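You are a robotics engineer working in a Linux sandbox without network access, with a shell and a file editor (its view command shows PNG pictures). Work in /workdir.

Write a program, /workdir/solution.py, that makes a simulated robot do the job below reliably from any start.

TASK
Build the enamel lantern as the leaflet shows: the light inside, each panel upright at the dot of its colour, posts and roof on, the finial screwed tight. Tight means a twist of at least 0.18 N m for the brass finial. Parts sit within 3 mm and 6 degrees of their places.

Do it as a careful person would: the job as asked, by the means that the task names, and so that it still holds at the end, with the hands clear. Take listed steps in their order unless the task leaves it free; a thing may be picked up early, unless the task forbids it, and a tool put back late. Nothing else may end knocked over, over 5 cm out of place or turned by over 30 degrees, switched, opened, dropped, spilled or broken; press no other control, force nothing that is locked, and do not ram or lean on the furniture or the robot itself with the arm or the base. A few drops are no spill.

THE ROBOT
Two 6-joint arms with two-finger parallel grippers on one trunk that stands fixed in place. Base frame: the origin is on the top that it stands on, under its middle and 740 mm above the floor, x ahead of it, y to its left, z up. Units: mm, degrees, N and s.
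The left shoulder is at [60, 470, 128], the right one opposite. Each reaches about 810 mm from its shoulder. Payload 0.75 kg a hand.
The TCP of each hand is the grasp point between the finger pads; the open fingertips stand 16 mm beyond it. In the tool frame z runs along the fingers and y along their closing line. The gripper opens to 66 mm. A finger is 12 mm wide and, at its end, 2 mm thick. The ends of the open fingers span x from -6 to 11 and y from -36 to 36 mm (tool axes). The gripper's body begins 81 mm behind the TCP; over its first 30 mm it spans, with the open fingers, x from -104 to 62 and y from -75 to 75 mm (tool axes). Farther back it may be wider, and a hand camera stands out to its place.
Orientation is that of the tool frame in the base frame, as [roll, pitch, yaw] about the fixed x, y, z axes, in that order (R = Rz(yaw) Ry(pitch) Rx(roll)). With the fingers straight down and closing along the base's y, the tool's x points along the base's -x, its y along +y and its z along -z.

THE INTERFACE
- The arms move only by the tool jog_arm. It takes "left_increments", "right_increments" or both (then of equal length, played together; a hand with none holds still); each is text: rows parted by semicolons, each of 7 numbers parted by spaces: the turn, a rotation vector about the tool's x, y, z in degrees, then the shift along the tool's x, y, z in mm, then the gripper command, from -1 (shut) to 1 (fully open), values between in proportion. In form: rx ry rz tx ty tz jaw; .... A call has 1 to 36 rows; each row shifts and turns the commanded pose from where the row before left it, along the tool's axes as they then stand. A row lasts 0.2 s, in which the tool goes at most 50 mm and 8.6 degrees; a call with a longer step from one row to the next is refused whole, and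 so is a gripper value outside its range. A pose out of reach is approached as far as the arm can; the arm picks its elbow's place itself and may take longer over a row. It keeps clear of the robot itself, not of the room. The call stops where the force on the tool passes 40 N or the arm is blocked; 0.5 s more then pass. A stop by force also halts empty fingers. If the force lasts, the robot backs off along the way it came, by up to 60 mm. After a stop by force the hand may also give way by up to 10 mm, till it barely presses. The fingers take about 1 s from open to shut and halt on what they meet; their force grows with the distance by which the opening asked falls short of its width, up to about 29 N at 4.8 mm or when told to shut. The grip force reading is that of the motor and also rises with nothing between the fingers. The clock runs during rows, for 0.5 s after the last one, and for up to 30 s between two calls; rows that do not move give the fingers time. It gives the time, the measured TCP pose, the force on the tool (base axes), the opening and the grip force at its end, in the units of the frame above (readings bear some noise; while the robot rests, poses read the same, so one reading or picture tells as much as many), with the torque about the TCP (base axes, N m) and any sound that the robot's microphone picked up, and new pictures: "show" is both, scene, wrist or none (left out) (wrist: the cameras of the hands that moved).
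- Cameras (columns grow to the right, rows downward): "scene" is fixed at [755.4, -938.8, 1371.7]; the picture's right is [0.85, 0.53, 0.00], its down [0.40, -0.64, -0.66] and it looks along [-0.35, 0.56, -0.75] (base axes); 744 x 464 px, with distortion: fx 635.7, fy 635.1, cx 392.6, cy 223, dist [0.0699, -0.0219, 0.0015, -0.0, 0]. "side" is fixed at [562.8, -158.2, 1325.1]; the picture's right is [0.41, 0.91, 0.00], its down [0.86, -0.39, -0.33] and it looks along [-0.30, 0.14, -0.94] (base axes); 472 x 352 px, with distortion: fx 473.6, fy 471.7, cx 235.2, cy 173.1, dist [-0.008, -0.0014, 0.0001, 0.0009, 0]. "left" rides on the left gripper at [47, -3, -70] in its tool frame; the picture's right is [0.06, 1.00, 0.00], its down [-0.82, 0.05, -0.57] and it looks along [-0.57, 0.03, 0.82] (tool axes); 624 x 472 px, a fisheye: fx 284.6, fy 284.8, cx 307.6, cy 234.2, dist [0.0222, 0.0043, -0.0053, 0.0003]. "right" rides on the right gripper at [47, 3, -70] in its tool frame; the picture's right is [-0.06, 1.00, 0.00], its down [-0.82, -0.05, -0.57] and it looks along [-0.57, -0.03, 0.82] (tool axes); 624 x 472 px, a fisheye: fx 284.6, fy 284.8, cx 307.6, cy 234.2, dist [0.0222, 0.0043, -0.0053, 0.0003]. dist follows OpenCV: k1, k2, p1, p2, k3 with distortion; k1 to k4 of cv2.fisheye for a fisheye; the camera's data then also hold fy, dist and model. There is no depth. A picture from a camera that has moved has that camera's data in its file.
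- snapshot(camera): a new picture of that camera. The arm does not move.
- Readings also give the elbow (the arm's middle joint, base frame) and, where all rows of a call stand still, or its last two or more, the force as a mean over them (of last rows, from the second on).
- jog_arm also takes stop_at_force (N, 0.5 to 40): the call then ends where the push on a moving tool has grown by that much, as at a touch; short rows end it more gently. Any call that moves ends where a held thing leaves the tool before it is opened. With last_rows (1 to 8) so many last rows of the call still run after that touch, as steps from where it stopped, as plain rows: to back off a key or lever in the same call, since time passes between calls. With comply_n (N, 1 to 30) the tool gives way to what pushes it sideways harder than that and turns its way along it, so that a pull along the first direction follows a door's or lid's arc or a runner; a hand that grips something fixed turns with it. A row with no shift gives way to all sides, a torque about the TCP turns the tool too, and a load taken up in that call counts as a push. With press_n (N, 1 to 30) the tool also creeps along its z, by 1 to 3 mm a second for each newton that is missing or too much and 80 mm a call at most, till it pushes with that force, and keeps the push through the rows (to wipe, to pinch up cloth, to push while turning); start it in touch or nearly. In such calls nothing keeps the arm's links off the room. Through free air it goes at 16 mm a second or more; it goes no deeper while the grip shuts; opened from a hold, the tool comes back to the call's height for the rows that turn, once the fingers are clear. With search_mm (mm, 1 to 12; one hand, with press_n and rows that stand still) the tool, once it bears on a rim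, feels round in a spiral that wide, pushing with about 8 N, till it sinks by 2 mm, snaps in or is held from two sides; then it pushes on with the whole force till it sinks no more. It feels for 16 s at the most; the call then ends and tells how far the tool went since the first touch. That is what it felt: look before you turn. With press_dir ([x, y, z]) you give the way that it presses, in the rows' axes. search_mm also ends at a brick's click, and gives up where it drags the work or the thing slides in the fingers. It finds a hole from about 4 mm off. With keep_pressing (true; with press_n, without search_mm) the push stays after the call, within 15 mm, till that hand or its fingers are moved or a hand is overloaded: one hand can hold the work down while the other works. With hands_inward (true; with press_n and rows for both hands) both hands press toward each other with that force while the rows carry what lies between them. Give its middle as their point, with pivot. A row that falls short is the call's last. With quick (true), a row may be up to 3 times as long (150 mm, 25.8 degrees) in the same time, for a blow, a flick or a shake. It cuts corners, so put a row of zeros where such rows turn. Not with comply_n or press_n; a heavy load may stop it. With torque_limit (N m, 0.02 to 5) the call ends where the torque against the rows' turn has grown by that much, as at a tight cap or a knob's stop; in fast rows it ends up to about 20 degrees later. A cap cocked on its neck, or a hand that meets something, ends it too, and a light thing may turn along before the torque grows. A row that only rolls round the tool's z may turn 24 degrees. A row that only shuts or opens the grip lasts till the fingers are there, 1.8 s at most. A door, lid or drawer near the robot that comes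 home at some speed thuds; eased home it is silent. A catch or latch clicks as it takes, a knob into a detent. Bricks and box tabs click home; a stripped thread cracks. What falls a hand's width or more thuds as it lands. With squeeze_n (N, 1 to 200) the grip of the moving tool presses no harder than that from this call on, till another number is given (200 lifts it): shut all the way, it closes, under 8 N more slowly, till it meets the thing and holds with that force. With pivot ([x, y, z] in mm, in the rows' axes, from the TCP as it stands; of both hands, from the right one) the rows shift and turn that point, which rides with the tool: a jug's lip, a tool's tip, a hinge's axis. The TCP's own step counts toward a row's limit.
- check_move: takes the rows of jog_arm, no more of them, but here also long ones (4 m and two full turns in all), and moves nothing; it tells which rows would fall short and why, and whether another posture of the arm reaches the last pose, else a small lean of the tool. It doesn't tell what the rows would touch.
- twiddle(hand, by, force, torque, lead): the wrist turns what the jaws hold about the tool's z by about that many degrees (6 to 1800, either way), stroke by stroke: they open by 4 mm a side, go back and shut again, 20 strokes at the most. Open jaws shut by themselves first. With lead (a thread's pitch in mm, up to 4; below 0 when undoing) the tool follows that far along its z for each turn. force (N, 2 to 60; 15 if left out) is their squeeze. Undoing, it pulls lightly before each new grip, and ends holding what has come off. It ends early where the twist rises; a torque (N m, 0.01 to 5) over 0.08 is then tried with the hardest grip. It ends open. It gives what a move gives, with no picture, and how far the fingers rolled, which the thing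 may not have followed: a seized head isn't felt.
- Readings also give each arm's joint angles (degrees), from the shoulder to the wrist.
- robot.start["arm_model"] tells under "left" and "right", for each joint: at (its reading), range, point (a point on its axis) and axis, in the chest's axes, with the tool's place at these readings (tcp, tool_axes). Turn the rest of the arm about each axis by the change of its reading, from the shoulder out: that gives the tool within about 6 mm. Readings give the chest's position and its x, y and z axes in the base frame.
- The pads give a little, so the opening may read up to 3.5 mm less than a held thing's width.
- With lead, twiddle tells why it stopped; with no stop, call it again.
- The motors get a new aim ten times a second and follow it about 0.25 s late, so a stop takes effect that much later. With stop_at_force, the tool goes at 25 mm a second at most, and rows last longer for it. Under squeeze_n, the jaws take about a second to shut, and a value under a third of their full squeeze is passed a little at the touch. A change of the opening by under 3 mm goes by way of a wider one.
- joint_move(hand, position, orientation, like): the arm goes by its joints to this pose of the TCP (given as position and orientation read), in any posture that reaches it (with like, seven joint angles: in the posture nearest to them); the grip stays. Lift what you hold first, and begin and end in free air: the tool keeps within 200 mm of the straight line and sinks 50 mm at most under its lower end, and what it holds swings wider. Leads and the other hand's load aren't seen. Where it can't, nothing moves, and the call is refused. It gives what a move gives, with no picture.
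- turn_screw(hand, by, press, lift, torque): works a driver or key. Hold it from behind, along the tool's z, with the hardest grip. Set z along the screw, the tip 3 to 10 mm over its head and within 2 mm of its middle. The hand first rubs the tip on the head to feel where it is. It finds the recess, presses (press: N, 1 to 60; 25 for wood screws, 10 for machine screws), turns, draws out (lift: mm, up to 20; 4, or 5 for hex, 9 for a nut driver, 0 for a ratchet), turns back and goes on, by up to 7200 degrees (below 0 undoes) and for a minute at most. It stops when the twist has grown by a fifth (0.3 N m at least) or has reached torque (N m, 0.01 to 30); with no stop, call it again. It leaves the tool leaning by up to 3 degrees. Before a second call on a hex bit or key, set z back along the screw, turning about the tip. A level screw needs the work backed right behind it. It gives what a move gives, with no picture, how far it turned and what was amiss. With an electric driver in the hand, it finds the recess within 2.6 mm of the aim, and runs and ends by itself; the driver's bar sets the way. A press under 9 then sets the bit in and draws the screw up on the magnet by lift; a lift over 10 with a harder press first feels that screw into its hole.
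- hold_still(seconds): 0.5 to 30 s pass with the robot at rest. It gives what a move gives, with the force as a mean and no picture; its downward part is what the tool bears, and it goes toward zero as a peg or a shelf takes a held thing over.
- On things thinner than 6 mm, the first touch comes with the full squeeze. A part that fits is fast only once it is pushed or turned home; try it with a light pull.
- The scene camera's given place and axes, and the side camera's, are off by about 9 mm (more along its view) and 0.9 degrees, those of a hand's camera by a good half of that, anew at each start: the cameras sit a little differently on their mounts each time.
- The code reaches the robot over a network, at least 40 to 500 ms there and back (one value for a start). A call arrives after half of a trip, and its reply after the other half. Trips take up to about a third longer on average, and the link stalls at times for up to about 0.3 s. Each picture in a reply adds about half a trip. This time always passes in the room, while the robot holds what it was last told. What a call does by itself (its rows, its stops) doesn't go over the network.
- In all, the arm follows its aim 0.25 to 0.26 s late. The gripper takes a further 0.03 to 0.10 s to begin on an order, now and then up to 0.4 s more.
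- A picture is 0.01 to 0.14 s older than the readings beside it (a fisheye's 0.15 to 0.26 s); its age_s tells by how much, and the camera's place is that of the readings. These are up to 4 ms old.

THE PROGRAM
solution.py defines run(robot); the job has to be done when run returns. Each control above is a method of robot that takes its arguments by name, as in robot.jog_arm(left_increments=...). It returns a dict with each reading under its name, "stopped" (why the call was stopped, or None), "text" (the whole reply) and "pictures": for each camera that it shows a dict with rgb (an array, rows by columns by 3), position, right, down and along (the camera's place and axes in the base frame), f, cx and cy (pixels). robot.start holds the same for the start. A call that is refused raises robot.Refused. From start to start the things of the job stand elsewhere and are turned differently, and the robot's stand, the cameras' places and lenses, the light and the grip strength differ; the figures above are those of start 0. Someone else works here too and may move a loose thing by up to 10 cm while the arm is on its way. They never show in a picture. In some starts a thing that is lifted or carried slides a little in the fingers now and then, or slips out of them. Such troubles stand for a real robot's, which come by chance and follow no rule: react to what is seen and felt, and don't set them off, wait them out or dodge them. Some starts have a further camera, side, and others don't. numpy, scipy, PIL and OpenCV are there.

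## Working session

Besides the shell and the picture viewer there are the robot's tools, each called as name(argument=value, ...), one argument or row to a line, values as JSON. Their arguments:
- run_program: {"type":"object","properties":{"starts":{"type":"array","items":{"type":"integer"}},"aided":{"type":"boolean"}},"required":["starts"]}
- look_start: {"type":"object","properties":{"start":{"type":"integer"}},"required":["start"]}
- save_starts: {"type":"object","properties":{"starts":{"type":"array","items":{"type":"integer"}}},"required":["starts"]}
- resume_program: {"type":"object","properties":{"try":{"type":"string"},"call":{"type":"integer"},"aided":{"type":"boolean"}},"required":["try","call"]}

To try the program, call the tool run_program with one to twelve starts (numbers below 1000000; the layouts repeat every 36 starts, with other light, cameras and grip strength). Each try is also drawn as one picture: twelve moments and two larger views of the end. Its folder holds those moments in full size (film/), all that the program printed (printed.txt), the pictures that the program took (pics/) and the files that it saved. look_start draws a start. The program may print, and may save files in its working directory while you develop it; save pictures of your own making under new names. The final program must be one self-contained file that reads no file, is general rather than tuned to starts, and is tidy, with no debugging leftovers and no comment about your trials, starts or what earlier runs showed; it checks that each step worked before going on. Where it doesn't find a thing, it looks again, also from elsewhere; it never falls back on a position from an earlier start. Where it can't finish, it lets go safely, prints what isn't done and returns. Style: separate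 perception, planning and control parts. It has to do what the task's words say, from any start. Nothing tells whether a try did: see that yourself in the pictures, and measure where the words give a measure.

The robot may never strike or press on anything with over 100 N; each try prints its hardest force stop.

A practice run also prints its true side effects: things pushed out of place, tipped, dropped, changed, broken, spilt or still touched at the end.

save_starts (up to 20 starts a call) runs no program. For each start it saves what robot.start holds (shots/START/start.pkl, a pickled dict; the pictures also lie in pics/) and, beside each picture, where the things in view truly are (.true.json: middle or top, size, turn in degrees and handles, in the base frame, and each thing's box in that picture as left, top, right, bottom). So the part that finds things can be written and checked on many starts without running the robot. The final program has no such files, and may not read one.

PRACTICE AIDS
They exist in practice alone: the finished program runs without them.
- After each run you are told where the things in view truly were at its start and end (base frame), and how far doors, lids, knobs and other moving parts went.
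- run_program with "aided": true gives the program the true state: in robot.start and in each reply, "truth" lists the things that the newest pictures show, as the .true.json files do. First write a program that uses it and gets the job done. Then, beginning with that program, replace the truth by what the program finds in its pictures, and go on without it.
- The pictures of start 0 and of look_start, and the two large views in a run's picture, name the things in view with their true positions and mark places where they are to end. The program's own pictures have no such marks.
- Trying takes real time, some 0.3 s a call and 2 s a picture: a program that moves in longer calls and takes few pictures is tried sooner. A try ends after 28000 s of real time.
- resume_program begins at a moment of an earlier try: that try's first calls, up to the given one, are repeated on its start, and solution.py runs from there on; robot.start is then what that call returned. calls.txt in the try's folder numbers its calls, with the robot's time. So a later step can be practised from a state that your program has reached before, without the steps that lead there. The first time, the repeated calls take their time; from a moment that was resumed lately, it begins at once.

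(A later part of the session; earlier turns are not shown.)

```bash
cd /workdir; cat src/40*
```

```text
# ----------------------------------------------------------------------------------------------
# Perception
# ----------------------------------------------------------------------------------------------

def sample(image, pixels):
    """The image's values at pixels given as an array of rows by columns by 2."""
    return cv2.remap(image, pixels.astype(np.float32), None, cv2.INTER_LINEAR, borderMode=cv2.BORDER_REPLICATE)


def ramp(values, zero, one):
    return np.clip((values - zero) / (one - zero), 0, 1)


def hue_within(hue, low, high, soft):
    return ramp(abs(wrapped(hue - (low + high) / 2)), (high - low) / 2 + soft, (high - low) / 2)


# How much a pixel looks like each material, from its hue, saturation and value.
COLOURS = {
    "brass": lambda h, s, v: hue_within(h, 30, 62, 8) * ramp(s, 0.3, 0.5) * ramp(v, 0.15, 0.3),
    "gleam": lambda h, s, v: ramp(v - cv2.GaussianBlur(v, (0, 0), 3), -0.02, 0.12),
    "grey": lambda h, s, v: np.maximum(ramp(s, 0.22, 0.12), ramp(v, 0.3, 0.2)),
    "red": lambda h, s, v: hue_within(h, -14, 12, 8) * ramp(s, 0.25, 0.45) * ramp(v, 0.1, 0.2),
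    "blue": lambda h, s, v: hue_within(h, 215, 260, 12) * ramp(s, 0.25, 0.45) * ramp(v, 0.05, 0.12),
    "teal": lambda h, s, v: hue_within(h, 158, 195, 10) * ramp(s, 0.35, 0.6) * ramp(v, 0.05, 0.12),
    "cream": lambda h, s, v: hue_within(h, 33, 65, 10) * ramp(s, 0.55, 0.42) * ramp(s, 0.03, 0.1) * ramp(v, 0.4, 0.55),
    "pale": lambda h, s, v: ramp(s, 0.5, 0.38) * ramp(v, 0.5, 0.68) * (1 - hue_within(h, 100, 180, 20) * ramp(s, 0.1, 0.2)),
    "yellow": lambda h, s, v: hue_within(h, 38, 62, 8) * ramp(s, 0.2, 0.4) * ramp(v, 0.12, 0.25),
    "enamel": lambda h, s, v: np.max([COLOURS[name](h, s, v) for name in ("brass", "blue", "teal")], 0),
}
ENAMELS = ("yellow", "blue", "teal")


class View:
    """A hand camera's picture and where it was taken."""

    def __init__(self, arm, joints, opening, picture):
        self.arm, self.joints, self.opening = arm, joints, opening
        self.rgb = np.asarray(picture["rgb"], np.float32)
        self.focal = np.array([picture["f"], picture["fy"]])
        self.centre = np.array([picture["cx"], picture["cy"]])
        self.distortion = np.r_[np.asarray(picture["dist"])[::-1], 1]
        self.colours = {}
        self.refresh()

    def refresh(self):
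        """Takes over the arm's present calibration."""
        self.tool = self.arm.pose(self.joints)
        self.camera = self.tool @ self.arm.mount
        self.eye = self.camera[:3, 3]
        blind = np.ones(self.rgb.shape[:2], np.uint8)
        cv2.circle(blind, tuple(map(int, self.centre)), int(1.14 * self.focal[0]), 0, -1)
        blind[[0, -1]] = blind[:, [0, -1]] = 1
        self.field = 1 - cv2.dilate(blind, np.ones((9, 9))).astype(np.float32)
        for outline in Fingers(self.opening).outlines():
            cv2.fillPoly(blind, [np.round(self.project(carry(self.tool, outline))).astype(np.int32)], 1)
        self.clear = 1 - cv2.dilate(blind, np.ones((9, 9))).astype(np.float32)

    def project(self, points):
        seen = (points - self.eye) @ self.camera[:3, :3]
        radius = np.hypot(seen[..., 0], seen[..., 1]) + 1e-9
        angle = np.minimum(np.arctan2(radius, seen[..., 2]), 1.7)
        scale = angle * np.polyval(self.distortion, angle * angle) / radius
        return seen[..., :2] * scale[..., None] * self.focal + self.centre

    def shows(self, points, blockers=()):
        """Which points are in the picture and hidden neither by a finger nor by these solids."""
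        pixels = self.project(points)[None]
        between = abs((points - self.tool[:3, 3]) @ self.tool[:3, 1]) < self.opening / 2 + 2
        shown = np.where(between, sample(self.field, pixels)[0], sample(self.clear, pixels)[0]) > 0.5
        for solid in blockers:
            shown &= ~solid.hides(self.eye, points)
        return shown

    def edges_of(self, shape, pose, blockers):
        edges = shape.edges(carry(inv(pose), self.eye))
        return edges.where(self.shows(carry(pose, edges.points), blockers)) if len(edges.points) else edges

    def colour(self, name):
        if name not in self.colours:
            smooth = cv2.GaussianBlur(self.rgb / 255, (0, 0), 0.7)
            hsv = cv2.split(cv2.cvtColor(smooth, cv2.COLOR_RGB2HSV))
            self.colours[name] = COLOURS[name](*hsv).astype(np.float32)
        return self.colours[name]

    def normals(self, edges, pose):
        """The edges' pixels, and the outward normals there."""
        pixels = self.project(carry(pose, edges.points))
        along = unit(self.project(carry(pose, edges.points + 0.05 * edges.along)) - pixels)
        outward = self.project(carry(pose, edges.points + 0.05 * edges.outward)) - pixels
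        normals = along[:, ::-1] * [-1, 1]
        return pixels, normals * np.where((normals * outward).sum(1) < 0, -1, 1)[:, None]

    def find_edges(self, pixels, normals, tint, reach):
        """Seeks an edge along each normal: how far off it lies in pixels, and its contrast."""
        step, span = 0.25, 3
        offsets = np.arange(-reach - 1, reach + 1.01, step)
        across = normals[:, None, ::-1] * [-1, 1]
        line = pixels[:, None] + offsets[:, None] * normals[:, None]
        profile = sum(cv2.remap(self.rgb, (line + k * across).astype(np.float32), None, cv2.INTER_CUBIC,
                                borderMode=cv2.BORDER_REPLICATE) for k in (-1, 0, 1)) / 3
        drop, offsets = profile[:, :-2 * span] - profile[:, 2 * span:], offsets[span:-span]
        drop = (drop * tint[:, None]).sum(2) + np.maximum(1 - norm(tint, axis=1), 0)[:, None] * norm(drop, axis=2)
        middle = drop[:, 1:-1]
        peaks = np.where((middle >= drop[:, :-2]) & (middle > drop[:, 2:]), middle, 0)
        best = (peaks * np.exp(-0.5 * (offsets[1:-1] / (0.8 * reach)) ** 2)).argmax(1)
        rows = np.arange(len(best))
        before, at, after = (drop[rows, best + k] for k in range(3))
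        fine = np.clip(0.5 * (before - after) / np.minimum(before - 2 * at + after, -1e-6), -1, 1)
        return offsets[best + 1] + step * fine, peaks[rows, best]


# share: the part of the edges in view that were found where the pose puts them; support: their
# number, weighed by how sharp and how near they are; information: the inverse covariance of the
# pose's twist about the pivot.
Fit = namedtuple("Fit", "pose share support information")
FINE, WIDE = (3, 2, 1.5, 1.5), (7, 5, 4, 3, 2, 1.5, 1.5)


def fit_edges(shape, guess, views, spread, reaches=WIDE, blockers=(), pivot=None, prior=None, masked=True):
    """Moves a shape from the guess till its edges lie on those in the views.

    The pose is expected to differ from the prior (else the guess) by a twist of about `spread`, in
    the frame `pivot` (else its own)."""
    prior = guess if prior is None else prior
    pivot = prior if pivot is None else pivot
    inner = inv(pivot) @ prior
    state = twist(inv(pivot) @ guess @ inv(inner))
    information = stiffness = np.diag(1 / np.square(spread))
    noise = 0.5 if len(views) == 1 else 1.0
    errors, sought = np.zeros(0), 0
    for step, reach in enumerate(reaches):
        pose = pivot @ motion(state) @ inner
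        if step in (0, 3):
            shown = [view.edges_of(shape, pose, blockers) if masked else shape.edges(None) for view in views]
        matches, sought = [], sum(len(edges.points) for edges in shown)
        for view, edges in zip(views, shown):
            if len(edges.points):
                pixels, normals = view.normals(edges, pose)
                offsets, contrast = view.find_edges(pixels, normals, edges.tint, reach)
                good = contrast > 9
                matches.append((view, edges.points[good], (pixels + offsets[:, None] * normals)[good],
                                normals[good], ramp(contrast[good], 0, 35)))
        if not sum(len(match[1]) for match in matches):
            return Fit(pose, 0.0, 0, stiffness)

        moved = np.array([pivot @ motion(state + nudge) @ inner for nudge in 0.01 * np.eye(7, 6, -1)])
        misses = np.hstack([((view.project(points @ moved[:, :3, :3].transpose(0, 2, 1) + moved[:, None, :3, 3])
                              - pixels) * normals).sum(2) for view, points, pixels, normals, _ in matches])
        errors, slopes = misses[0], (misses[1:] - misses[0]).T / 0.01
        trust = np.concatenate([match[4] for match in matches])
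        change = np.zeros(6)
        for scale in (0.6, 0.4, 0.3, 0.25, 0.25):
            weights = trust / (1 + ((errors + slopes @ change) / (2 * noise * scale * reach)) ** 2) / noise ** 2
            information = slopes.T @ (weights[:, None] * slopes) + stiffness
            change = -np.linalg.solve(information, slopes.T @ (weights * errors) + stiffness @ state)
        state, errors = state + change, errors + slopes @ change
    support = trust @ np.exp(-0.5 * (errors / noise) ** 2)
    return Fit(pivot @ motion(state) @ inner, (abs(errors) < 1.5 * noise).sum() / sought, support, information)


def search(shape, views, stances, low, high, step=2.5, known=(), count=4, apart=10):
    """The best places of a shape between two corners (x, y), as a list of poses.

    Each stance is a pose at x = y = 0.  The shape's marks are (colour, weight, points); the
    outlines of the known solids are left out of the pictures."""
    margin = int(max(norm(carry(stance, points)[:, :2], axis=1).max()
                     for stance in stances for _, _, points in shape.marks) / step) + 2
    xs, ys = (np.arange(a - margin * step, b + (margin + 1) * step, step) for a, b in zip(low, high))
    cells = np.stack(np.meshgrid(xs, ys, [0.0], indexing="ij"), -1)[:, :, 0]
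    size = len(xs) - 2 * margin, len(ys) - 2 * margin
    masks = [uncovered(view, known) for view in views]
    names = sorted({name for name, _, _ in shape.marks})
    layers = {}

    def layer(level):
        if level not in layers:
            pixels = [view.project(cells + level * step * Z) for view in views]
            seen = [sample(mask, p) for mask, p in zip(masks, pixels)]
            total = np.maximum(sum(seen), min(2, len(views)))
            layers[level] = {name: sum(s * sample(view.colour(name), p)
                                       for view, p, s in zip(views, pixels, seen)) / total for name in names}
        return layers[level]

    scores = np.zeros((len(stances), *size), np.float32)
    for score, stance in zip(scores, stances):
        for name, weight, points in shape.marks:
            places = np.round(carry(stance, points) / step).astype(int) + [margin, margin, 0]
            score += weight / len(places) * sum(layer(k)[name][i:i + size[0], j:j + size[1]] for i, j, k in places)
    cells, found = cells[margin:-margin, margin:-margin], []
    while len(found) < count and scores.max() > 0:
        index, i, j = np.unravel_index(scores.argmax(), scores.shape)
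        found.append(shifted(stances[index], cells[i, j]))
        near = norm(cells - cells[i, j], axis=2) < apart
        for score, stance in zip(scores, stances):
            if angle_between(stance[:3, 2], stances[index][:3, 2]) < 20:
                score[near] = 0
    return found


def polish(shape, pose, views, spread, known=()):
    """Shakes a pose, less and less, toward where the shape's marks score best: (score, pose)."""
    masks = [uncovered(view, known) for view in views]
    pivot = pose @ frame(position=shape.middle)
    chance = np.random.default_rng(0)
    centre, width = np.zeros(6), np.array(spread, float)
    for _ in range(10):
        trials = chance.normal(centre, width, (160, 6))
        turns = Rotation.from_rotvec(trials[:, :3], degrees=True).as_matrix()
        scores = -0.004 * ((trials / spread) ** 2).sum(1)
        for name, weight, points in shape.marks:
            moved = carry(pivot, (points - shape.middle) @ turns.transpose(0, 2, 1) + trials[:, None, 3:])
            pixels = [view.project(moved) for view in views]
            seen = [sample(mask, p) for mask, p in zip(masks, pixels)]
            shown = sum(s * sample(view.colour(name), p) for view, p, s in zip(views, pixels, seen))
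            scores += weight * (shown / np.maximum(sum(seen), min(2, len(views)))).mean(1)
        best = np.argsort(scores)[-16:]
        centre, width = trials[best].mean(0), 0.35 * width + 0.75 * trials[best].std(0)
    return scores[best].mean(), pivot @ motion(centre) @ frame(position=-shape.middle)


def uncovered(view, solids):
    """The part of a view that shows neither the fingers nor these solids."""
    mask = view.clear.copy()
    for solid in solids:
        hull = cv2.convexHull(np.round(view.project(solid.outline())).astype(np.int32))
        cv2.fillConvexPoly(mask, hull, 0)
        cv2.polylines(mask, [hull], True, 0, 3)
    return mask


SLIDE = np.array([0.3, 8, 0.3, 4, 0.3, 4])  # how far a part may give between the pads, as a twist


def fit_part(part, guess, views, blockers, slop=None, reaches=WIDE):
    return fit_edges(part, guess, views, part.slop if slop is None else slop, reaches, blockers,
                     pivot=guess @ frame(position=part.middle))


def try_place(part, pose, views, known):
    """Refines a place where a part may be: how well it then matches the views, and its pose."""
    score, rough = polish(part, pose, views, part.slop, known)
    if score < 0.4:
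        return 0, pose
    fit = fit_part(part, rough, views, known, reaches=(9, 6, 4, 3, 2, 1.5))
    sound = fit.share > 0.35 and angle_between(fit.pose[:3, 2], rough[:3, 2]) < 35
    return score + fit.share if sound else 0, fit.pose


def find_parts(part, count, views, low, high, known):
    """The poses of up to so many parts that the known solids do not account for."""
    found, before = [], -1
    while before < len(found) < count:
        before = len(found)
        for pose in search(part, views, part.stances, low, high, 3.0, known, count + 5, 0.7 * part.width):
            if len(found) < count and all(solid.distance(carry(pose, part.middle)) > 5 for solid in known):
                match, pose = try_place(part, pose, views, known)
                if match > 1:
                    found.append(pose)
                    known = known + [solid.moved(pose) for solid in part.solids]
    return found


def find_stance(part, near, views, known):
    """The pose of a part that may lie any way round, near a point; None if the views show none."""
    poses = search(part, views, part.stances, near[:2] - 30, near[:2] + 30, known=known, count=12)
    match, pose = max((try_place(part, pose, views, known) for pose in poses), key=lambda tried: tried[0],
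                      default=(0, None))
    return pose if match > 1 else None


def colour_shares(points, facing, views, blockers):
    """How much these points on a flat face, with this normal, look like each of the enamel's colours."""
    total, weight = np.zeros(len(ENAMELS)), 1e-6
    for view in views:
        shown = view.shows(points, blockers) * ramp(abs(unit(view.eye - points) @ facing), 0.15, 0.6)
        total += [shown @ sample(view.colour(name), view.project(points)[None])[0] for name in ENAMELS]
        weight += shown.sum()
    return total / weight


def deal_colours(shares):
    """Names the colour of each row of shares so that no colour comes more than twice."""
    rows, columns = linear_sum_assignment(np.repeat(shares, 2, axis=1), maximize=True)
    return [ENAMELS[column // 2] for column in columns]


def squared(part, held):
    """A part's pose in the tool frame as the shut fingers leave it: centred and flat on the pads."""
    pads = carry(inv(held), PAD)
    across = held[:3, 1] if part is PANEL else unit(Y - held[1, 2] * held[:3, 2])
    across = across * np.sign(across[1])
    rotation = turn(unit(np.cross(across, Y)) * angle_between(across, Y)) @ held[:3, :3]
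    position = PAD - rotation @ pads
    return frame(rotation, position * [1, 0, 1])


def fit_held(part, held, view):
    """A held part's pose in the tool frame, which may have slid from the one known."""
    pads = view.tool @ frame(position=PAD)
    prior = view.tool @ squared(part, held)

    def best_of(pose, slides, reaches):
        return max((fit_edges(part, pads @ motion(slide) @ inv(pads) @ pose, [view], SLIDE, reaches,
                              pivot=pads, prior=prior) for slide in slides), key=lambda fit: fit.support)

    def refined(pose):
        return best_of(pose, [(0, tilt, 0, 0, 0, 0) for tilt in np.arange(-3, 3.1, 0.6)], (2, 1.5, 1.5))

    fit = refined(best_of(prior, [np.zeros(6)], WIDE).pose)
    if fit.share < 0.7:
        slides = [(0, tilt, 0, x, 0, z) for tilt in range(-15, 16, 5) for x in (-3, 0, 3) for z in (-4, 0, 4)]
        fit = max(fit, refined(best_of(prior, slides, WIDE).pose), key=lambda other: other.support)
    return fit._replace(pose=inv(view.tool) @ fit.pose)


def sight_mount(view):
    """The camera's place on the hand, as the outline of the fingers in this view tells it."""
    fingers = Fingers(view.opening)
    edges = fingers.edges(None)
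    shade = cv2.GaussianBlur(np.log(view.rgb.mean(2) + 15), (0, 0), 1.5)
    normals = view.normals(edges, view.tool)[1]
    offset = np.zeros(3)
    for step, steps in ((2.0, (7, 7, 13)), (0.6, (3, 3, 4))):
        lattice = np.array(list(itertools.product(*(range(-n, n + 1) for n in steps))))
        trials = offset + step * lattice @ view.arm.mount[:3, :3].T
        pixels = view.project(carry(view.tool, edges.points + trials[:, None]))
        rise = sample(shade, pixels + 2 * normals) - sample(shade, pixels - 2 * normals)
        offset = trials[np.clip(rise, -1, 1).mean(1).argmax()]
    pivot = shifted(view.camera, view.tool[:3, :3] @ offset)
    found = fit_edges(fingers, view.tool @ frame(position=offset), [view], [0.3] * 3 + [3] * 3,
                      pivot=pivot, masked=False)
    return found._replace(pose=inv(found.pose) @ view.camera)


def calibrate_mount(arm, views):
    """Sets the camera's place on the hand from those views that show the fingers well."""
    fits = [sight_mount(view) for view in views]
    good = [twist(inv(arm.mount) @ fit.pose) for fit in fits if fit.share > 0.6]
    if not good:
        raise Trouble(f"the {arm.side} camera does not show its fingers clearly")
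    arm.mount = arm.mount @ motion(np.median(good, 0))
    for view in views:
        view.refresh()


def calibrate_arms(arms, views, fits):
    """Sets the arms' errors so that all views show one base standing on the table.

    Returns that base's pose and how far each view is from it, in standard deviations."""
    mounts = [arm.mount for arm in arms]
    base = levelled(fits[0].pose)
    base[2, 3] = 0
    for floor in (0.7, 0.09, 0.09):
        seen = [inv(view.camera) @ nearest_turn(fit.pose, base, 60) for view, fit in zip(views, fits)]
        noise = np.diag(np.square([floor, floor, 0.06, 0.3, 0.3, 0.35]))
        whitening = [inv(np.linalg.cholesky(inv(fit.information) + noise)) for fit in fits]
        base, errors = adjust_arms(arms, mounts, base, list(zip(views, seen, whitening)))
        for view in views:
            view.refresh()
        fits = [fit_edges(Base(), base, [view], [1, 1, 1, 3, 3, 3]) for view in views]
    return base, errors


def adjust_arms(arms, mounts, base, sightings):
    """The least-squares step of calibrate_arms."""
    spread = np.array([1.5, 0.7, 0.5, 2.5, 1.2, 4, 4, 4, 3, 0.15, 0.15, 0.15, 0.5, 0.5, 0.8])

    def apply(values):
        for arm, mount, own in zip(arms, mounts, values[3:].reshape(len(arms), -1) * spread):
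            arm.offsets, arm.shift, arm.mount = own[:6], own[6:9], mount @ motion(own[9:])
        return base @ motion([0, 0, *values[:3], 0])

    def misses(values):
        moved = apply(values)
        return np.array([whitening @ twist(inv(view.arm.pose(view.joints) @ view.arm.mount @ pose) @ moved)
                         for view, pose, whitening in sightings])

    values = np.zeros(3 + len(arms) * len(spread))
    for loss in ("linear", "soft_l1", "cauchy"):
        values = least_squares(lambda v: np.r_[misses(v).ravel(), v[3:]], values, loss=loss, f_scale=2.5,
                               max_nfev=8).x
    errors = norm(misses(values), axis=1)
    return apply(values), errors


def spot_base(view, around, span):
    """Seeks the bare base within a span of a point, with an arm not yet calibrated: a fit, or None."""
    base = Base(with_rod=False)
    stances = [shifted(spun(yaw), z * Z) for yaw in range(0, 60, 4) for z in (-15, 0, 15)]
    for pose in search(base, [view], stances, around[:2] - span, around[:2] + span, 2.0, count=5):
        pose = polish(base, pose, [view], [4, 4, 2, 3, 3, 6])[1]
        fit = fit_edges(base, pose, [view], [4, 4, 4, 10, 10, 10], (4, 3, 3, 2, 2, 1.5, 1.5))
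        if fit.share > 0.7 and fit.support > 110:
            return fit
    return None


def nearest_turn(pose, to, period):
    """The pose, turned about its z axis by whole periods to lie as near as can be to another."""
    apart = bearing((inv(pose) @ to)[:3, 0])
    return pose @ spun(apart - wrapped(apart, period))
```

```bash
cd /workdir; cat src/50* src/60*
```

```text
# ----------------------------------------------------------------------------------------------
# Planning
# ----------------------------------------------------------------------------------------------

ROW_SHIFT, ROW_TURN = 42.0, 11.0  # the most that the tool goes in one row
TRANSIT_MARGIN = 16.0


def gaps(balls, solids):
    """Each ball's distance from the nearest solid, up to 50 mm."""
    least = np.full(len(balls), 50.0)
    low, high = balls[:, :3].min(0) - 90, balls[:, :3].max(0) + 90
    for solid in solids:
        middle = solid.pose[:3, 3]
        if norm(np.clip(middle, low, high) - middle) < norm(solid.half):
            least = np.minimum(least, solid.distance(balls[:, :3]) - balls[:, 3])
    return least


def carry_balls(pose, balls):
    return np.c_[carry(pose, balls[:, :3]), balls[:, 3]]


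def link_balls(arm, joints):
    corner, elbow, wrist, _ = arm.links(joints + arm.offsets)
    across = 28 * unit(np.cross(Z, wrist - arm.shoulder))
    return np.vstack([*((*(at + side), 32) for at in (corner, elbow) for side in (across, -across)),
                      ball_row((*elbow, 42), (*wrist, 36), 7)])


def straight(arm, start, pose, count):
    """Readings at so many even steps of the tool's straight way to a pose; None if out of range."""
    first = arm.pose(start)
    swing = twist(inv(first) @ pose)[:3]
    path = [arm.joints(frame(first[:3, :3] @ turn(swing * part), first[:3, 3] * (1 - part) + pose[:3, 3] * part),
                       spare=-4) for part in np.linspace(0, 1, count + 1)[1:]]
    return None if any(joints is None for joints in path) else [start, *path]


def rows_needed(arm, a, b):
    poses = [arm.drawn_pose(joints) for joints in np.linspace(a, b, 4)]
    steps = np.array([twist(inv(p) @ q) for p, q in zip(poses, poses[1:])])
    return 3 * max(norm(steps[:, :3], axis=1).max() / ROW_TURN, norm(steps[:, 3:], axis=1).max() / ROW_SHIFT)


class Router:
    """Finds ways for an arm among solids, with its fingers at an opening and a load in them."""

    def __init__(self, arm, solids, opening, load=np.zeros((0, 4))):
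        self.arm, self.solids = arm, solids
        self.balls = np.vstack([finger_balls(opening), BODY_BALLS, load])

    def clearance(self, *postures):
        balls = [b for joints in postures for b in (carry_balls(self.arm.pose(joints), self.balls),
                                                    link_balls(self.arm, joints))]
        return gaps(np.vstack(balls), self.solids).min()

    def column(self, joints):
        """The readings on the way straight up from here, as far as that is free."""
        column, least = [joints], min(self.clearance(joints) - 2.5, TRANSIT_MARGIN)
        for height in range(12, 300, 12):
            above = self.arm.joints(shifted(self.arm.pose(joints), height * Z), spare=-4)
            if above is None or self.clearance(above) < least:
                break
            column.append(above)
        return column

    def is_free(self, a, b, margin):
        count = int(3.5 * rows_needed(self.arm, a, b)) + 2
        postures = np.linspace(a, b, count)
        return all(self.clearance(*postures[k::4]) > margin for k in range(min(4, count)))

    def route(self, start, goal):
        """The legs of a short free way, each a list of readings."""
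        for margin in (TRANSIT_MARGIN, TRANSIT_MARGIN / 2):
            if self.is_free(start, goal, margin):
                return [[start, goal]]
            legs = self.detour(self.column(start), self.column(goal), margin)
            if legs:
                return legs
        raise Trouble(f"there is no free way for the {self.arm.side} arm")

    def detour(self, up, down, margin):
        """Up one column, across by way of at most two further points, and down the other."""
        def exits(column):
            free = [k for k, joints in enumerate(column) if self.clearance(joints) > margin + 1]
            return sorted({*free[:1], *free[1::3], *free[-1:]})

        rises, falls = exits(up), exits(down)
        if not rises or not falls:
            return None
        nodes = [up[k] for k in rises] + [down[k] for k in falls] + self.waypoints(up[0], down[0], margin)
        size, first = len(nodes), len(rises)
        places = np.array([self.arm.drawn_pose(joints)[:3, 3] for joints in nodes])
        cost = 3 + np.hypot(norm(places[:, None] - places, axis=2) / ROW_SHIFT,
                            norm(np.array(nodes)[:, None] - nodes, axis=2) / ROW_TURN / 2)
        enter, leave = np.full(size, np.inf), np.full(size, np.inf)
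        enter[:first], leave[first:first + len(falls)] = 0.3 * np.array(rises), 0.3 * np.array(falls)
        tested = set()
        while len(tested) < 400:
            totals, steps = enter, []
            for _ in range(3):
                options = totals[:, None] + np.where(np.eye(size), 0, cost)
                steps.append(options.argmin(0))
                totals = options.min(0)
            if np.isinf((totals + leave).min()):
                break
            way = [int((totals + leave).argmin())]
            for step in reversed(steps):
                way.insert(0, int(step[way[0]]))
            hops = [(a, b) for a, b in zip(way, way[1:]) if a != b]
            for a, b in set(hops) - tested:
                tested.add((a, b))
                if not self.is_free(nodes[a], nodes[b], margin):
                    cost[a, b] = np.inf
            if all(np.isfinite(cost[hop]) for hop in hops):
                legs = [up[:rises[way[0]] + 1], *([nodes[a], nodes[b]] for a, b in hops),
                        down[falls[way[-1] - first]::-1]]
                return [leg for leg in legs if len(leg) > 1]
        return None

    def waypoints(self, start, goal, margin):
        points = []
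        for part, up, angle in itertools.product((0.3, 0.7), (0, 70, 150), (None, 0, 90, 180, 270)):
            offset = up * Z + (0 if angle is None else 100 * heading(angle))
            joints = self.arm.joints(shifted(self.arm.pose(start + part * (goal - start)), offset))
            if joints is not None and self.clearance(joints) > margin + 4:
                points.append(joints)
        return points


def look_pose(arm, target, rotation, distance, above=12):
    """The tool's pose that shows the target so many degrees above the picture's middle."""
    ray = rotation @ arm.mount[:3, :3] @ turn(above * X) @ Z
    return frame(rotation, target - distance * ray - rotation @ arm.mount[:3, 3])


def look_options(router, target, distance, leans=(-15, 5, 25), rolls=(-20, 0, 20)):
    """Readings at which the camera sees the target from that far."""
    options = []
    for yaw, lean, roll in itertools.product(range(-180, 180, 30), leans, rolls):
        joints = router.arm.joints(look_pose(router.arm, target, tool_rotation(yaw, lean, roll), distance), 4)
        if joints is not None and abs(joints[5]) < 125 and router.clearance(joints) > TRANSIT_MARGIN + 4:
            options.append(joints)
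    return options


def spread_out(options, features, count):
    """So many options whose features lie far apart, the first option among them."""
    features = np.array(features)
    chosen = [0]
    while len(chosen) < min(count, len(options)):
        chosen.append(int(norm(features[:, None] - features[chosen], axis=2).min(1).argmax()))
    return [options[k] for k in chosen]


def tour(start, postures):
    """The postures in the order that takes the least turning."""
    return min(itertools.permutations(postures),
               key=lambda order: abs(np.diff([start, *order], axis=0)).max(1).sum())


RUN_UP = 30.0  # how far above a part or its seat the hand takes aim


@dataclass(eq=False)
class Thing:
    """A part on the table; seat is its pose in the base's frame once it is fitted."""
    part: Part
    pose: np.ndarray
    colour: str = ""
    seat: np.ndarray = None

    def __str__(self):
        return f"{self.colour} {self.part.name}".strip()

    @property
    def solids(self):
        return [solid.moved(self.pose) for solid in self.part.solids]


class World:
    """What is known of the table."""

    def __init__(self):
        self.base_pose, self.dots, self.things, self.clutter = None, None, [], []

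    def set_base(self, pose):
        self.base_pose = pose
        for thing in self.fitted():
            thing.pose = pose @ thing.seat

    def fitted(self, part=None):
        return [thing for thing in self.things if thing.seat is not None and part in (None, thing.part)]

    def loose(self, part):
        return [thing for thing in self.things if thing.seat is None and thing.part is part]

    def thing_solids(self, without=None):
        return [solid for thing in self.things if thing is not without for solid in thing.solids]

    def solids(self, without=None):
        return [solid.moved(self.base_pose) for solid in BASE.solids] + self.thing_solids(without)

    def obstacles(self, without=None):
        return [TABLE, *FIXTURES, *self.clutter, *self.solids(without)]


def way_in(part, goal):
    """A part's poses on its way to a goal: where it takes aim, just over the entry, and home."""
    return [goal @ frame(position=at) for at in
            ((part.aside, 0, part.entry + RUN_UP), (0, 0, part.entry + 3), (0, 0, 0))]


def way_up(pose):
    return [shifted(pose, height * Z) for height in (RUN_UP, 0)]


def effort(router, poses):
    """How awkward it is to lead the tool through these poses; infinite where it cannot be done."""
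    corners = [router.arm.joints(pose, spare=3) for pose in poses]
    if any(joints is None for joints in corners):
        return np.inf
    steps = [joints for a, b, p, q in zip(corners, corners[1:], poses, poses[1:])
             for joints in np.linspace(a, b, 2 + int(norm(p[:3, 3] - q[:3, 3]) / 25))]
    gap = router.clearance(*steps)
    spare = np.minimum(corners - JOINT_LOW, JOINT_HIGH - corners).min(0)
    return 8 / (gap + 1) + ramp(spare, 18, 0).sum() + abs(corners[-1][5]) / 400 if gap > 0.3 else np.inf


def best_hold(router, part, way, grip):
    """The least effort with which a grip leads the part along a way, and that grip as turned for it."""
    holds = [spun(angle) @ grip for angle in part.turns]
    efforts = [effort(router, [pose @ hold for pose in way]) for hold in holds]
    return min(efforts), holds[int(np.argmin(efforts))]


def plan_transfer(arm, world, thing, way):
    """The least effort with which an arm takes the thing along a way, and the hold to pick it up by."""
    part, obstacles = thing.part, world.obstacles(thing)
    picker, placer = Router(arm, obstacles, part.width + 14), Router(arm, obstacles, part.width + 4)
    best = np.inf, None
    for rank, grip in enumerate(part.grips):
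        if 0.25 * rank < best[0]:
            place = best_hold(placer, part, way, grip)[0] + 0.25 * rank
            if place < best[0]:
                pick, hold = best_hold(picker, part, way_up(thing.pose), grip)
                if pick + place < best[0]:
                    best = pick + place, hold
    return best


# ----------------------------------------------------------------------------------------------
# Control
# ----------------------------------------------------------------------------------------------

# How far each joint trails its command because of friction.
PLAY = np.array([0.4, 0.8, 0.45, 0.25, 0.3, 0.4])
SWING = np.array([0.6, 0.5, 0.5, 0.6, 0.6, 0.8])


class Hand:
    """Drives one arm through lists of joint readings, making up for the joints' friction."""

    def __init__(self, robot, side):
        self.robot, self.side = robot, side
        self.arm = Arm(side, robot.start)
        self.read(robot.start)
        self.aim = self.joints  # the readings that the present command should lead to
        self.slack = np.zeros(6)  # which way each joint trails, from -1 to 1
        self.asked_opening = FULL_OPENING

    def read(self, reply):
        self.reply = reply
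        self.joints = self.arm.drawn_joints(self.arm.read_pose(reply))
        self.opening = reply[self.side + "_opening"]

    @property
    def pose(self):
        return self.arm.pose(self.joints)

    def view(self):
        """The picture that came with the last reply."""
        return View(self.arm, self.joints, self.opening, self.reply["pictures"][self.side])

    def rows(self, path):
        rows, before = [], self.arm.drawn_pose(self.aim + PLAY * self.slack)
        for joints in path:
            self.slack = np.clip(self.slack + (joints - self.aim) / 0.08, -1, 1)
            self.aim = joints
            pose = self.arm.drawn_pose(joints + PLAY * self.slack)
            rows.append(np.r_[twist(inv(before) @ pose), self.asked_opening / FULL_OPENING * 2 - 1])
            before = pose
        return np.array(rows)

    def play(self, path, touching=False, look=False, **options):
        """Goes through the readings, one a row.  A move in free air corrects the aim by its outcome."""
        rows = self.rows([*path, *[path[-1]] * 5] if look else path)
        if norm(rows[:, :3], axis=1).max() > 8.5 or norm(rows[:, 3:6], axis=1).max() > 49:
            options["quick"] = True
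        for first in range(0, len(rows), 36):
            if look and first + 36 >= len(rows):
                options["show"] = "wrist"
            text = ";".join(" ".join(f"{value:.4f}" for value in row) for row in rows[first:first + 36])
            self.read(self.robot.jog_arm(**{self.side + "_increments": text}, **options))
            if self.reply["stopped"]:
                self.aim, self.slack = self.joints, np.zeros(6)
                raise Trouble(f"the {self.side} arm stopped: {self.reply['stopped']}")
        if not touching:
            self.aim = self.joints
        return self.view() if look else None

    def paced(self, leg, speed=1.0):
        """Rows along a leg that begin and end gently."""
        leg = np.array(leg)
        length = sum(rows_needed(self.arm, a, b) for a, b in zip(leg, leg[1:])) / speed
        count = int(np.ceil(length + min(2, 2 * np.sqrt(length))))
        pace = np.minimum(np.minimum(np.arange(count) + 1, count - np.arange(count)), 3)
        at = np.cumsum(pace) / pace.sum() * (len(leg) - 1)
        return list(np.array([np.interp(at, np.arange(len(leg)), column) for column in leg.T]).T)

    def travel(self, router, goal, speed=1.0, look=False):
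        legs = router.route(self.joints, goal)
        return self.play([joints for leg in legs for joints in self.paced(leg, speed)] or [goal], look=look)

    def reach(self, pose):
        joints = self.arm.joints(pose, spare=-4)
        if joints is None:
            raise Trouble(f"the {self.side} arm does not reach that far")
        return joints

    def line(self, start, poses, pitch):
        """Rows from these readings straight through the poses, about pitch apart."""
        path = [start]
        for pose in poses:
            step = twist(inv(self.arm.pose(path[-1])) @ pose)
            leg = straight(self.arm, path[-1], pose, int(max(norm(step[3:]), 3 * norm(step[:3])) / pitch) + 1)
            if leg is None:
                raise Trouble(f"the {self.side} arm does not reach that far")
            path += leg[1:]
        return path[1:]

    def slide(self, poses, pitch, **options):
        return self.play(self.line(self.aim, poses, pitch), **options)

    def run_in(self, poses, back=(), **options):
        """Goes by way of `back` to the first pose, swings out a little and comes slowly through the
        rest.  Each joint so arrives from one side, and friction acts the same on every try."""
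        first = self.reach(poses[0])
        ahead = self.line(first, poses[1:], 2.5)
        way = np.where(ahead[len(ahead) // 2] - first < -0.1, -1, 1)
        swing = [first - part * SWING * way for part in (0.5, 1, 1, 0.67, 0.33, 0)]
        return self.play(self.line(self.aim, [*back, poses[0]], 7) + swing + ahead, **options)

    def set_opening(self, opening):
        self.asked_opening = min(opening, FULL_OPENING)
        self.play([self.aim], touching=True)
```

```bash
cd /workdir; cat src/70*; cat dev/hooks.py; cat build.py; cat dev/ld.py dev/nv.py dev/lg.sh dev/ed.py
```

```text
# ----------------------------------------------------------------------------------------------
# The job
# ----------------------------------------------------------------------------------------------

UNSEEN = Solid.box((-100, -420, 0), (400, 420, 195))  # where things may stand before they are found
HALVES = {"right": ((-60, -440), (360, 40)), "left": ((-60, -40), (360, 440))}
KIT = ((PANEL, "right", 6), (POST, "left", 6), (ROOF, "left", 1), (LIGHT, "right", 1), (FINIAL, "right", 1))
HOLDER = Solid.box((-10, -22, -10), (10, 22, 15))


class Job:
    def __init__(self, robot):
        self.hands = {side: Hand(robot, side) for side in ("right", "left")}
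        self.world, self.overviews = World(), {}

    def router(self, hand):
        return Router(hand.arm, [TABLE, *FIXTURES, UNSEEN], FULL_OPENING)

    def park(self, hand):
        pose = frame(tool_rotation(60 * hand.arm.sign), (300, -430 * hand.arm.sign, 260))
        hand.travel(self.router(hand), hand.arm.joints(pose))

    def glimpse_base(self, hand):
        """Finds the base roughly; the view that shows it, and its pose there."""
        router = self.router(hand)
        for target in ((230, 0, 20), (170, 60, 20), (280, -60, 20), (170, -60, 20), (280, 60, 20)):
            options = look_options(router, np.array(target, float), 330, leans=(0, 15))
            view = hand.travel(router, min(options, key=lambda q: abs(q - hand.joints).max()), look=True)
            fit = spot_base(view, np.array(target), 150)
            if fit:
                return view, fit.pose
        raise Trouble("the base is nowhere to be seen")

    def sight_base(self, hand, views):
        """Looks at the base from several sides; also sets the camera's mount."""
        first, pose = self.glimpse_base(hand)
        router = self.router(hand)
        options = [first.joints] + look_options(router, np.r_[pose[:2, 3], 20], 325)
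        postures = spread_out(options, np.array(options) * [3, 1, 1, 1.5, 1, 0.5], 6)[1:]
        seen = [first] + [hand.travel(router, joints, look=True) for joints in tour(hand.joints, postures)]
        calibrate_mount(hand.arm, views + seen)
        fits = [spot_base(view, pose[:3, 3], 70) for view in seen]
        return [(view, fit) for view, fit in zip(seen, fits) if fit]

    def calibrate(self):
        starts = {side: [hand.view()] for side, hand in self.hands.items()}
        for side, hand in self.hands.items():
            calibrate_mount(hand.arm, starts[side])
        self.park(self.hands["left"])
        found = []
        for side, hand in self.hands.items():
            found += self.sight_base(hand, starts[side])
            self.overviews[side] = self.look_over(hand)
            self.park(hand)
        pose, errors = calibrate_arms([hand.arm for hand in self.hands.values()], *zip(*found))
        log('cal',errors,twist(pose))
        self.world.set_base(pose)
        self.read_dots([view for view, _ in found])
        for view in itertools.chain(*self.overviews.values()):
            view.refresh()

    def read_dots(self, views):
        pose, blockers = self.world.base_pose, [BASE.rod.moved(self.world.base_pose), *self.world.thing_solids()]
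        self.world.dots = deal_colours([colour_shares(carry(pose, BASE.dot(k)), Z, views, blockers) for k in range(6)])

    def look_over(self, hand):
        """Views of the arm's half of the table."""
        router, postures = self.router(hand), []
        for x in (110, 240):
            options = look_options(router, np.array([x, -245.0 * hand.arm.sign, 50]), 330, leans=(-20, 0, 20))
            options.sort(key=lambda joints: abs(joints - hand.joints).max())
            postures += spread_out(options, [(hand.arm.pose(q) @ hand.arm.mount)[:3, 3] for q in options], 3)
        return [hand.travel(router, joints, look=True) for joints in tour(hand.joints, postures)]

    def take_stock(self):
        world = self.world
        for part, side, count in KIT:
            poses = find_parts(part, count, self.overviews[side], *HALVES[side], world.solids())
            if len(poses) < count:
                raise Trouble(f"a {part.name} is nowhere to be seen")
            world.things += [Thing(part, pose) for pose in poses]
        panels = world.loose(PANEL)
        shares = [colour_shares(carry(panel.pose, PANEL.enamel), panel.pose[:3, 0], self.overviews["right"],
                                world.solids(panel)) for panel in panels]
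        for panel, colour in zip(panels, deal_colours(shares)):
            panel.colour = colour
            world.clutter.append(HOLDER.moved(panel.pose))
        for t in world.things: log(t,carry(t.pose,t.part.middle),t.pose[:3,2])

    def inspect(self, hand, thing):
        """Looks at a thing that may lie any way round from near by, and from three sides."""
        middle = carry(thing.pose, thing.part.middle)
        router = Router(hand.arm, self.world.obstacles(), hand.asked_opening)
        options = look_options(router, middle, 180, leans=(-25, 0, 20), rolls=(-25, 0, 25))
        options.sort(key=lambda joints: abs(joints - hand.joints).max())
        postures = spread_out(options, [(hand.arm.pose(q) @ hand.arm.mount)[:3, 3] for q in options], 3)
        views = [hand.travel(router, joints, look=True) for joints in tour(hand.joints, postures)]
        pose = find_stance(thing.part, middle, views, self.world.solids(thing))
        if pose is None:
            raise Trouble(f"the {thing} is not where it was")
        thing.pose = pose
        log('inspect',thing,carry(pose,thing.part.middle),pose[:3,2])

    def pick(self, hand, thing, hold):
        """Takes the thing by this hold and lifts it; returns its pose in the tool frame."""
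        part, world = thing.part, self.world
        hand.asked_opening = min(part.width + 14, FULL_OPENING)
        router = Router(hand.arm, world.obstacles(thing), hand.asked_opening)
        above = shifted(thing.pose @ hold, RUN_UP * Z)
        view = hand.travel(Router(hand.arm, world.obstacles(), hand.asked_opening), hand.reach(above), look=True)
        fit = fit_part(part, thing.pose, [view], world.solids(thing), reaches=(12, 9, *WIDE))
        note('pick',view,part,fit.pose);log('pick',thing,round(fit.share,2),fit.support,twist(inv(thing.pose)@fit.pose))
        if fit.share < 0.4:
            raise Trouble(f"the {thing} is not where it was")
        thing.pose = fit.pose
        hand.run_in(way_up(thing.pose @ hold))
        log(' at grasp',twist(inv(thing.pose@hold)@hand.pose))
        hand.set_opening(0)
        held = squared(part, inv(hand.pose) @ thing.pose)
        log(' opening',hand.opening,hand.reply[hand.side+'_grasp_force'])
        if abs(hand.opening - part.width + 1) > 4:
            raise Trouble(f"the fingers missed the {thing}")
        view = hand.slide([shifted(hand.pose, RUN_UP * Z)], 5, look=True)
        fit = fit_held(part, held, view)
        note('lift',view,part,view.tool@fit.pose);log('  lifted',round(fit.share,2),fit.support,fit.pose[:3,3]-held[:3,3],carry(fit.pose,part.height*Z)-carry(held,part.height*Z))
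        return fit.pose

    def measure(self, view, thing, held):
        """Finds the held thing and the base in one view; returns the thing's pose in the tool frame."""
        fit = fit_held(thing.part, held, view)
        log('  held',round(fit.share,2),fit.support,fit.pose[:3,3],carry(fit.pose,thing.part.height*Z))
        if fit.share < 0.4:
            raise Trouble(f"the {thing} does not lie in the hand as it should")
        thing.pose = view.tool @ fit.pose
        base = fit_edges(BASE, self.world.base_pose, [view], [0.4, 0.4, 1, 3, 3, 2], (9, *WIDE),
                         blockers=self.world.thing_solids())
        log('  base',round(base.share,2),base.support,twist(inv(self.world.base_pose)@base.pose))
        note('measure',view,thing.part,thing.pose,BASE,base.pose)
        if base.share < 0.5:
            raise Trouble("the base is not where it was")
        self.world.set_base(base.pose)
        return fit.pose

    def insert(self, hand, thing, held, seat):
        """Carries the held thing to its seat in the base and leads it in."""
        part, world = thing.part, self.world
        placer = Router(hand.arm, world.obstacles(thing), part.width + 4)
        cost, hold = best_hold(placer, part, way_in(part, world.base_pose @ seat), inv(held))
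        if np.isinf(cost):
            raise Trouble(f"the {thing} cannot be led in as it is held")
        spin = hold @ held
        log(' insert',thing,cost,hand.reach(world.base_pose@seat@hold))

        def tool(x, z):
            return world.base_pose @ seat @ frame(position=(x, 0, z)) @ spin @ inv(held)

        def miss():
            return twist(inv(world.base_pose @ seat) @ hand.pose @ held @ inv(spin))

        router = Router(hand.arm, world.obstacles(thing), part.width, carry_balls(held, part.balls))
        view = hand.travel(router, hand.reach(tool(part.aside, part.entry + RUN_UP)), look=True)
        held = self.measure(view, thing, held)
        for attempt in range(5):
            for rehearsal in range(1):
                view = hand.run_in([tool(part.aside, part.entry + RUN_UP), tool(0, part.entry + 3)], look=True)
                log('  rehearsed',miss())
                held = self.measure(view, thing, held)
                log('  seen',miss())
            view = hand.run_in([tool(part.aside, part.entry + RUN_UP), tool(0, part.entry + 3), tool(0, part.entry - 8)], touching=True, look=True)
            log('  tried',miss(),hand.reply[hand.side+'_force'])
            held = self.measure(view, thing, held)
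            log('  seen',miss())
            if miss()[5] < part.entry - 3:
                break
        else:
            raise Trouble(f"the {thing} does not go in")
        view = hand.slide([tool(0, -3)], 5, touching=True, look=True)
        log('  home',miss(),hand.reply[hand.side+'_force'])
        held = self.measure(view, thing, held)
        log('  seen',miss())
        hand.set_opening(part.width + 5)
        thing.seat = seat
        view = hand.slide([shifted(hand.pose, RUN_UP * Z)], 5, look=True)
        fit = fit_part(part, thing.pose, [view], [], [3, 3, 3, 2, 2, 2])
        base = fit_edges(BASE, world.base_pose, [view], [0.4, 0.4, 1, 3, 3, 2], blockers=world.thing_solids())
        world.set_base(base.pose)
        note('done',view,part,fit.pose,BASE,base.pose);log('  released',round(fit.share,2),round(base.share,2),twist(inv(world.base_pose@seat)@fit.pose@inv(spin)))

    def install(self, hand, things, seat):
        plans = [plan_transfer(hand.arm, self.world, thing, way_in(thing.part, self.world.base_pose @ seat)) for thing in things]
        best = int(np.argmin([cost for cost, _ in plans]))
        log('plans',[round(c,2) for c,_ in plans])
        if np.isinf(plans[best][0]):
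            raise Trouble(f"the {things[0]} cannot be brought to its place")
        self.insert(hand, things[best], self.pick(hand, things[best], plans[best][1]), seat)

    def build(self):
        world, right = self.world, self.hands["right"]
        light, = world.loose(LIGHT)
        self.inspect(right, light)
        self.install(right, [light], frame(position=BASE.PLATE * Z))
        far = max(range(6), key=lambda k: norm((world.base_pose @ BASE.slot(k))[:2, 3] - right.arm.shoulder[:2]))
        for k in (far + np.array([0, 1, -1, 2, -2, 3])) % 6:
            self.install(right, [panel for panel in world.loose(PANEL) if panel.colour == world.dots[k]], BASE.slot(k))


def run(robot):
    job = Job(robot)
    job.calibrate()
    job.take_stock()
    job.build()
# ---------------- development hooks
import pickle as _pk, time as _tm, traceback as _tb, sys as _sys, os as _os
cv2.setNumThreads(1)
np.set_printoptions(precision=2, suppress=True, linewidth=220)
_S = dict(n=0, calls=0, t=0, truth=None, t0=_tm.time(), job=None)
def log(*a):
    with open('log.txt', 'a') as f: print(f"[{_S['calls']} t{_S['t']:.0f} v{_S['n']-1}]", *[round(float(x),2) if isinstance(x,float) else x for x in a], file=f)
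def note(kind, view, *sp):
    _pk.dump([(s.name, p) for s, p in zip(sp[::2], sp[1::2])], open(f'v/{view.n}.note', 'wb'))
class _Spy:
    def __init__(s, r): s._r = r; s.start = r.start; s.Refused = r.Refused
    def __getstate__(s): return {}
    def __getattr__(s, k):
        if k.startswith('_'): raise AttributeError(k)
        f = getattr(s._r, k)
        def g(**kw):
            r = f(**kw); _S['calls'] += 1; _S['t'] = r.get('t', _S['t'])
            if r.get('truth'): _S['truth'] = r['truth']
            with open('replies.txt', 'a') as o: print(_S['calls'], k, {a: b for a, b in kw.items() if 'incr' not in a}, r['text'].replace('\n', ' | '), file=o)
            if r.get('stopped'): log('STOPPED', r['stopped'])
            return r
        return g
_view = Hand.view
def _v(self):
    v = _view(self); v.n = _S['n']; _S['n'] += 1
    _os.makedirs('v', exist_ok=True)
    a = self.arm
    _pk.dump(dict(side=self.side, joints=self.joints, opening=self.opening, pic=self.reply['pictures'][self.side], truth=self.reply.get('truth'),
                  cal=(a.offsets, a.shift, a.mount), t=_S['t']), open(f'v/{v.n}.pkl', 'wb'))
    return v
Hand.view = _v
_cal = Job.calibrate
def _c(job):
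    _S['job'] = job; _cal(job)
    _pk.dump({s: (h.arm.offsets, h.arm.shift, h.arm.mount) for s, h in job.hands.items()} | {'base': job.world.base_pose}, open('cal.pkl', 'wb'))
Job.calibrate = _c
_run = run
def run(robot):
    try: _run(_Spy(robot))
    except Exception: log('EXC', _tb.format_exc()[-700:])
    log('END real', round(_tm.time() - _S['t0']))
import glob,sys
src=''.join(open(f).read() for f in sorted(glob.glob('/workdir/src/*.py'))).rstrip()+'\n'
open('/workdir/dev/sol.py','w').write(src)
if len(sys.argv)>1:
    if sys.argv[1]!='final':
        src+='\n\n'+open('/workdir/dev/hooks.py').read()
        for a in sys.argv[1:]:
            if a!='dev': src+='\n\n'+open(f'/workdir/dev/{a}.py').read()
    open('/workdir/solution.py','w').write(src)
    compile(src,'solution.py','exec')
print(src.count('\n'),'lines')
from sol import *
import sol,pickle,glob,time
np.set_printoptions(precision=2,suppress=True,linewidth=200)
D0=pickle.load(open('/workdir/shots/0/start.pkl','rb'))
def rundir(r):
    return r if r.startswith('/') else '/workdir/runs/'+r
def load(r,idx=None,final=True):
    r=rundir(r);n=len(glob.glob(r+'/v/*.pkl'));out={}
    cal=pickle.load(open(r+'/cal.pkl','rb')) if final else None
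    for i in (range(n) if idx is None else idx):
        d=pickle.load(open(f'{r}/v/{i%n}.pkl','rb'));a=Arm(d["side"],D0)
        a.offsets,a.shift,a.mount=cal[d['side']] if final else d['cal']
        v=View(a,d['joints'],d['opening'],d['pic']);v.truth=d['truth'];v.n=i;v.extra=d;out[i]=v
    return out,(cal['base'] if final else None)
def ortho(v,z,low,high,res=2):
    xs=np.arange(high[0],low[0],-res);ys=np.arange(high[1],low[1],-res)
    P=np.stack(np.meshgrid(xs,ys,[z],indexing='ij'),-1)[:,:,0]*1.
    uv=v.project(P);return (sample(v.rgb,uv)*sample(v.clear,uv)[...,None]).astype(np.uint8)
def draw(v,pts=(),box=None,s=1,gamma=.75,label=None,r=14):
    im=v.rgb
    if box is None: box=(0,0,im.shape[1],im.shape[0])
    M=np.array([[s,0,-box[0]*s],[0,s,-box[1]*s]],float)
    c=cv2.warpAffine(im.astype(np.uint8),M,(int(round(box[2]*s)),int(round(box[3]*s))),flags=cv2.INTER_CUBIC);c=(255*(c/255.)**gamma).astype(np.uint8)
    for P,col in pts:
        if len(P):
          for q in (v.project(np.asarray(P,float).reshape(-1,3))-box[:2])*s:
            if np.all(abs(q)<5000): cv2.circle(c,(int(q[0]*16),int(q[1]*16)),r,col,-1,cv2.LINE_AA,4)
    cv2.putText(c,str(getattr(v,'n','') if label is None else label),(3,14),0,.5,(255,255,0),1)
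    return c
def zoom(v,centre,radius,pts=(),size=330,**k):
    u=v.project(np.array(centre,float));h=radius/norm(v.eye-centre)*290
    return draw(v,pts,(u[0]-h,u[1]-h,2*h,2*h),size/(2*h),**k)
def show(ims,cols=3):
    h=max(i.shape[0] for i in ims);w=max(i.shape[1] for i in ims);S=np.zeros((h*((len(ims)+cols-1)//cols),w*cols,3),np.uint8)
    for k,i in enumerate(ims): S[k//cols*h:k//cols*h+i.shape[0],k%cols*w:k%cols*w+i.shape[1]]=i
    cv2.imwrite('/workdir/pics/m.png',S[...,::-1])
def E(shape,pose,v): return carry(pose,shape.edges(carry(inv(pose),v.eye)).points)
from ld import *
import sys,os
SH={p.name:p for p in(BASE,LIGHT,FINIAL,POST,PANEL,ROOF)}
def notes(r,i):
    f=rundir(r)+f'/v/{i}.note';return [(SH[n],p) for n,p in pickle.load(open(f,'rb'))] if os.path.exists(f) else []
def one(r,i,mode='',size=440):
    v=load(r,[i],final=False)[0][i];N=notes(r,i)
    pts=[(E(s,p,v),(0,255,255) if s is BASE else (255,0,255)) for s,p in N] if 'n' not in mode else []
    if 'f' in mode or not N: return draw(v,pts,s=size/472,r=12)
    s,p=N[0];u=v.project(carry(p,s.solids[0].moved(np.eye(4)).outline()));lo,hi=u.min(0),u.max(0);h=max((hi-lo).max()*.58,45)
    if 'b' in mode: lo=hi=v.project(p[:3,3]);h=45
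    c=(lo+hi)/2;return draw(v,pts,(c[0]-h,c[1]-h,2*h,2*h),size/(2*h),r=16)
if __name__=='__main__':
    r=sys.argv[1];ims=[];size=440;cols=4
    for a in sys.argv[2:]:
        if a.startswith('s='): size=int(a[2:]);continue
        if a.startswith('c='): cols=int(a[2:]);continue
        if '_' in a: r=a;continue
        ims.append(one(r,int(a.rstrip('fnb')),a.lstrip('0123456789'),size))
    show(ims,min(cols,len(ims)))
#!/bin/bash
# lg.sh run [tail n]
grep -v '^  *File\|^    \|^$' /workdir/runs/$1/log.txt | tail -${2:-20} | cut -c1-${3:-170}
def sub(f,a,b,n=1):
    f='/workdir/'+f if not f.startswith('/') else f
    s=open(f).read();assert a in s,(f,a);assert n==0 or s.count(a)==n,(f,a,s.count(a));open(f,'w').write(s.replace(a,b))
def between(f,a,b,new):
    """replace from marker a up to (not including) marker b"""
    f='/workdir/'+f;s=open(f).read();i=s.index(a);j=s.index(b,i+1) if b else len(s);open(f,'w').write(s[:i]+new+s[j:])
```

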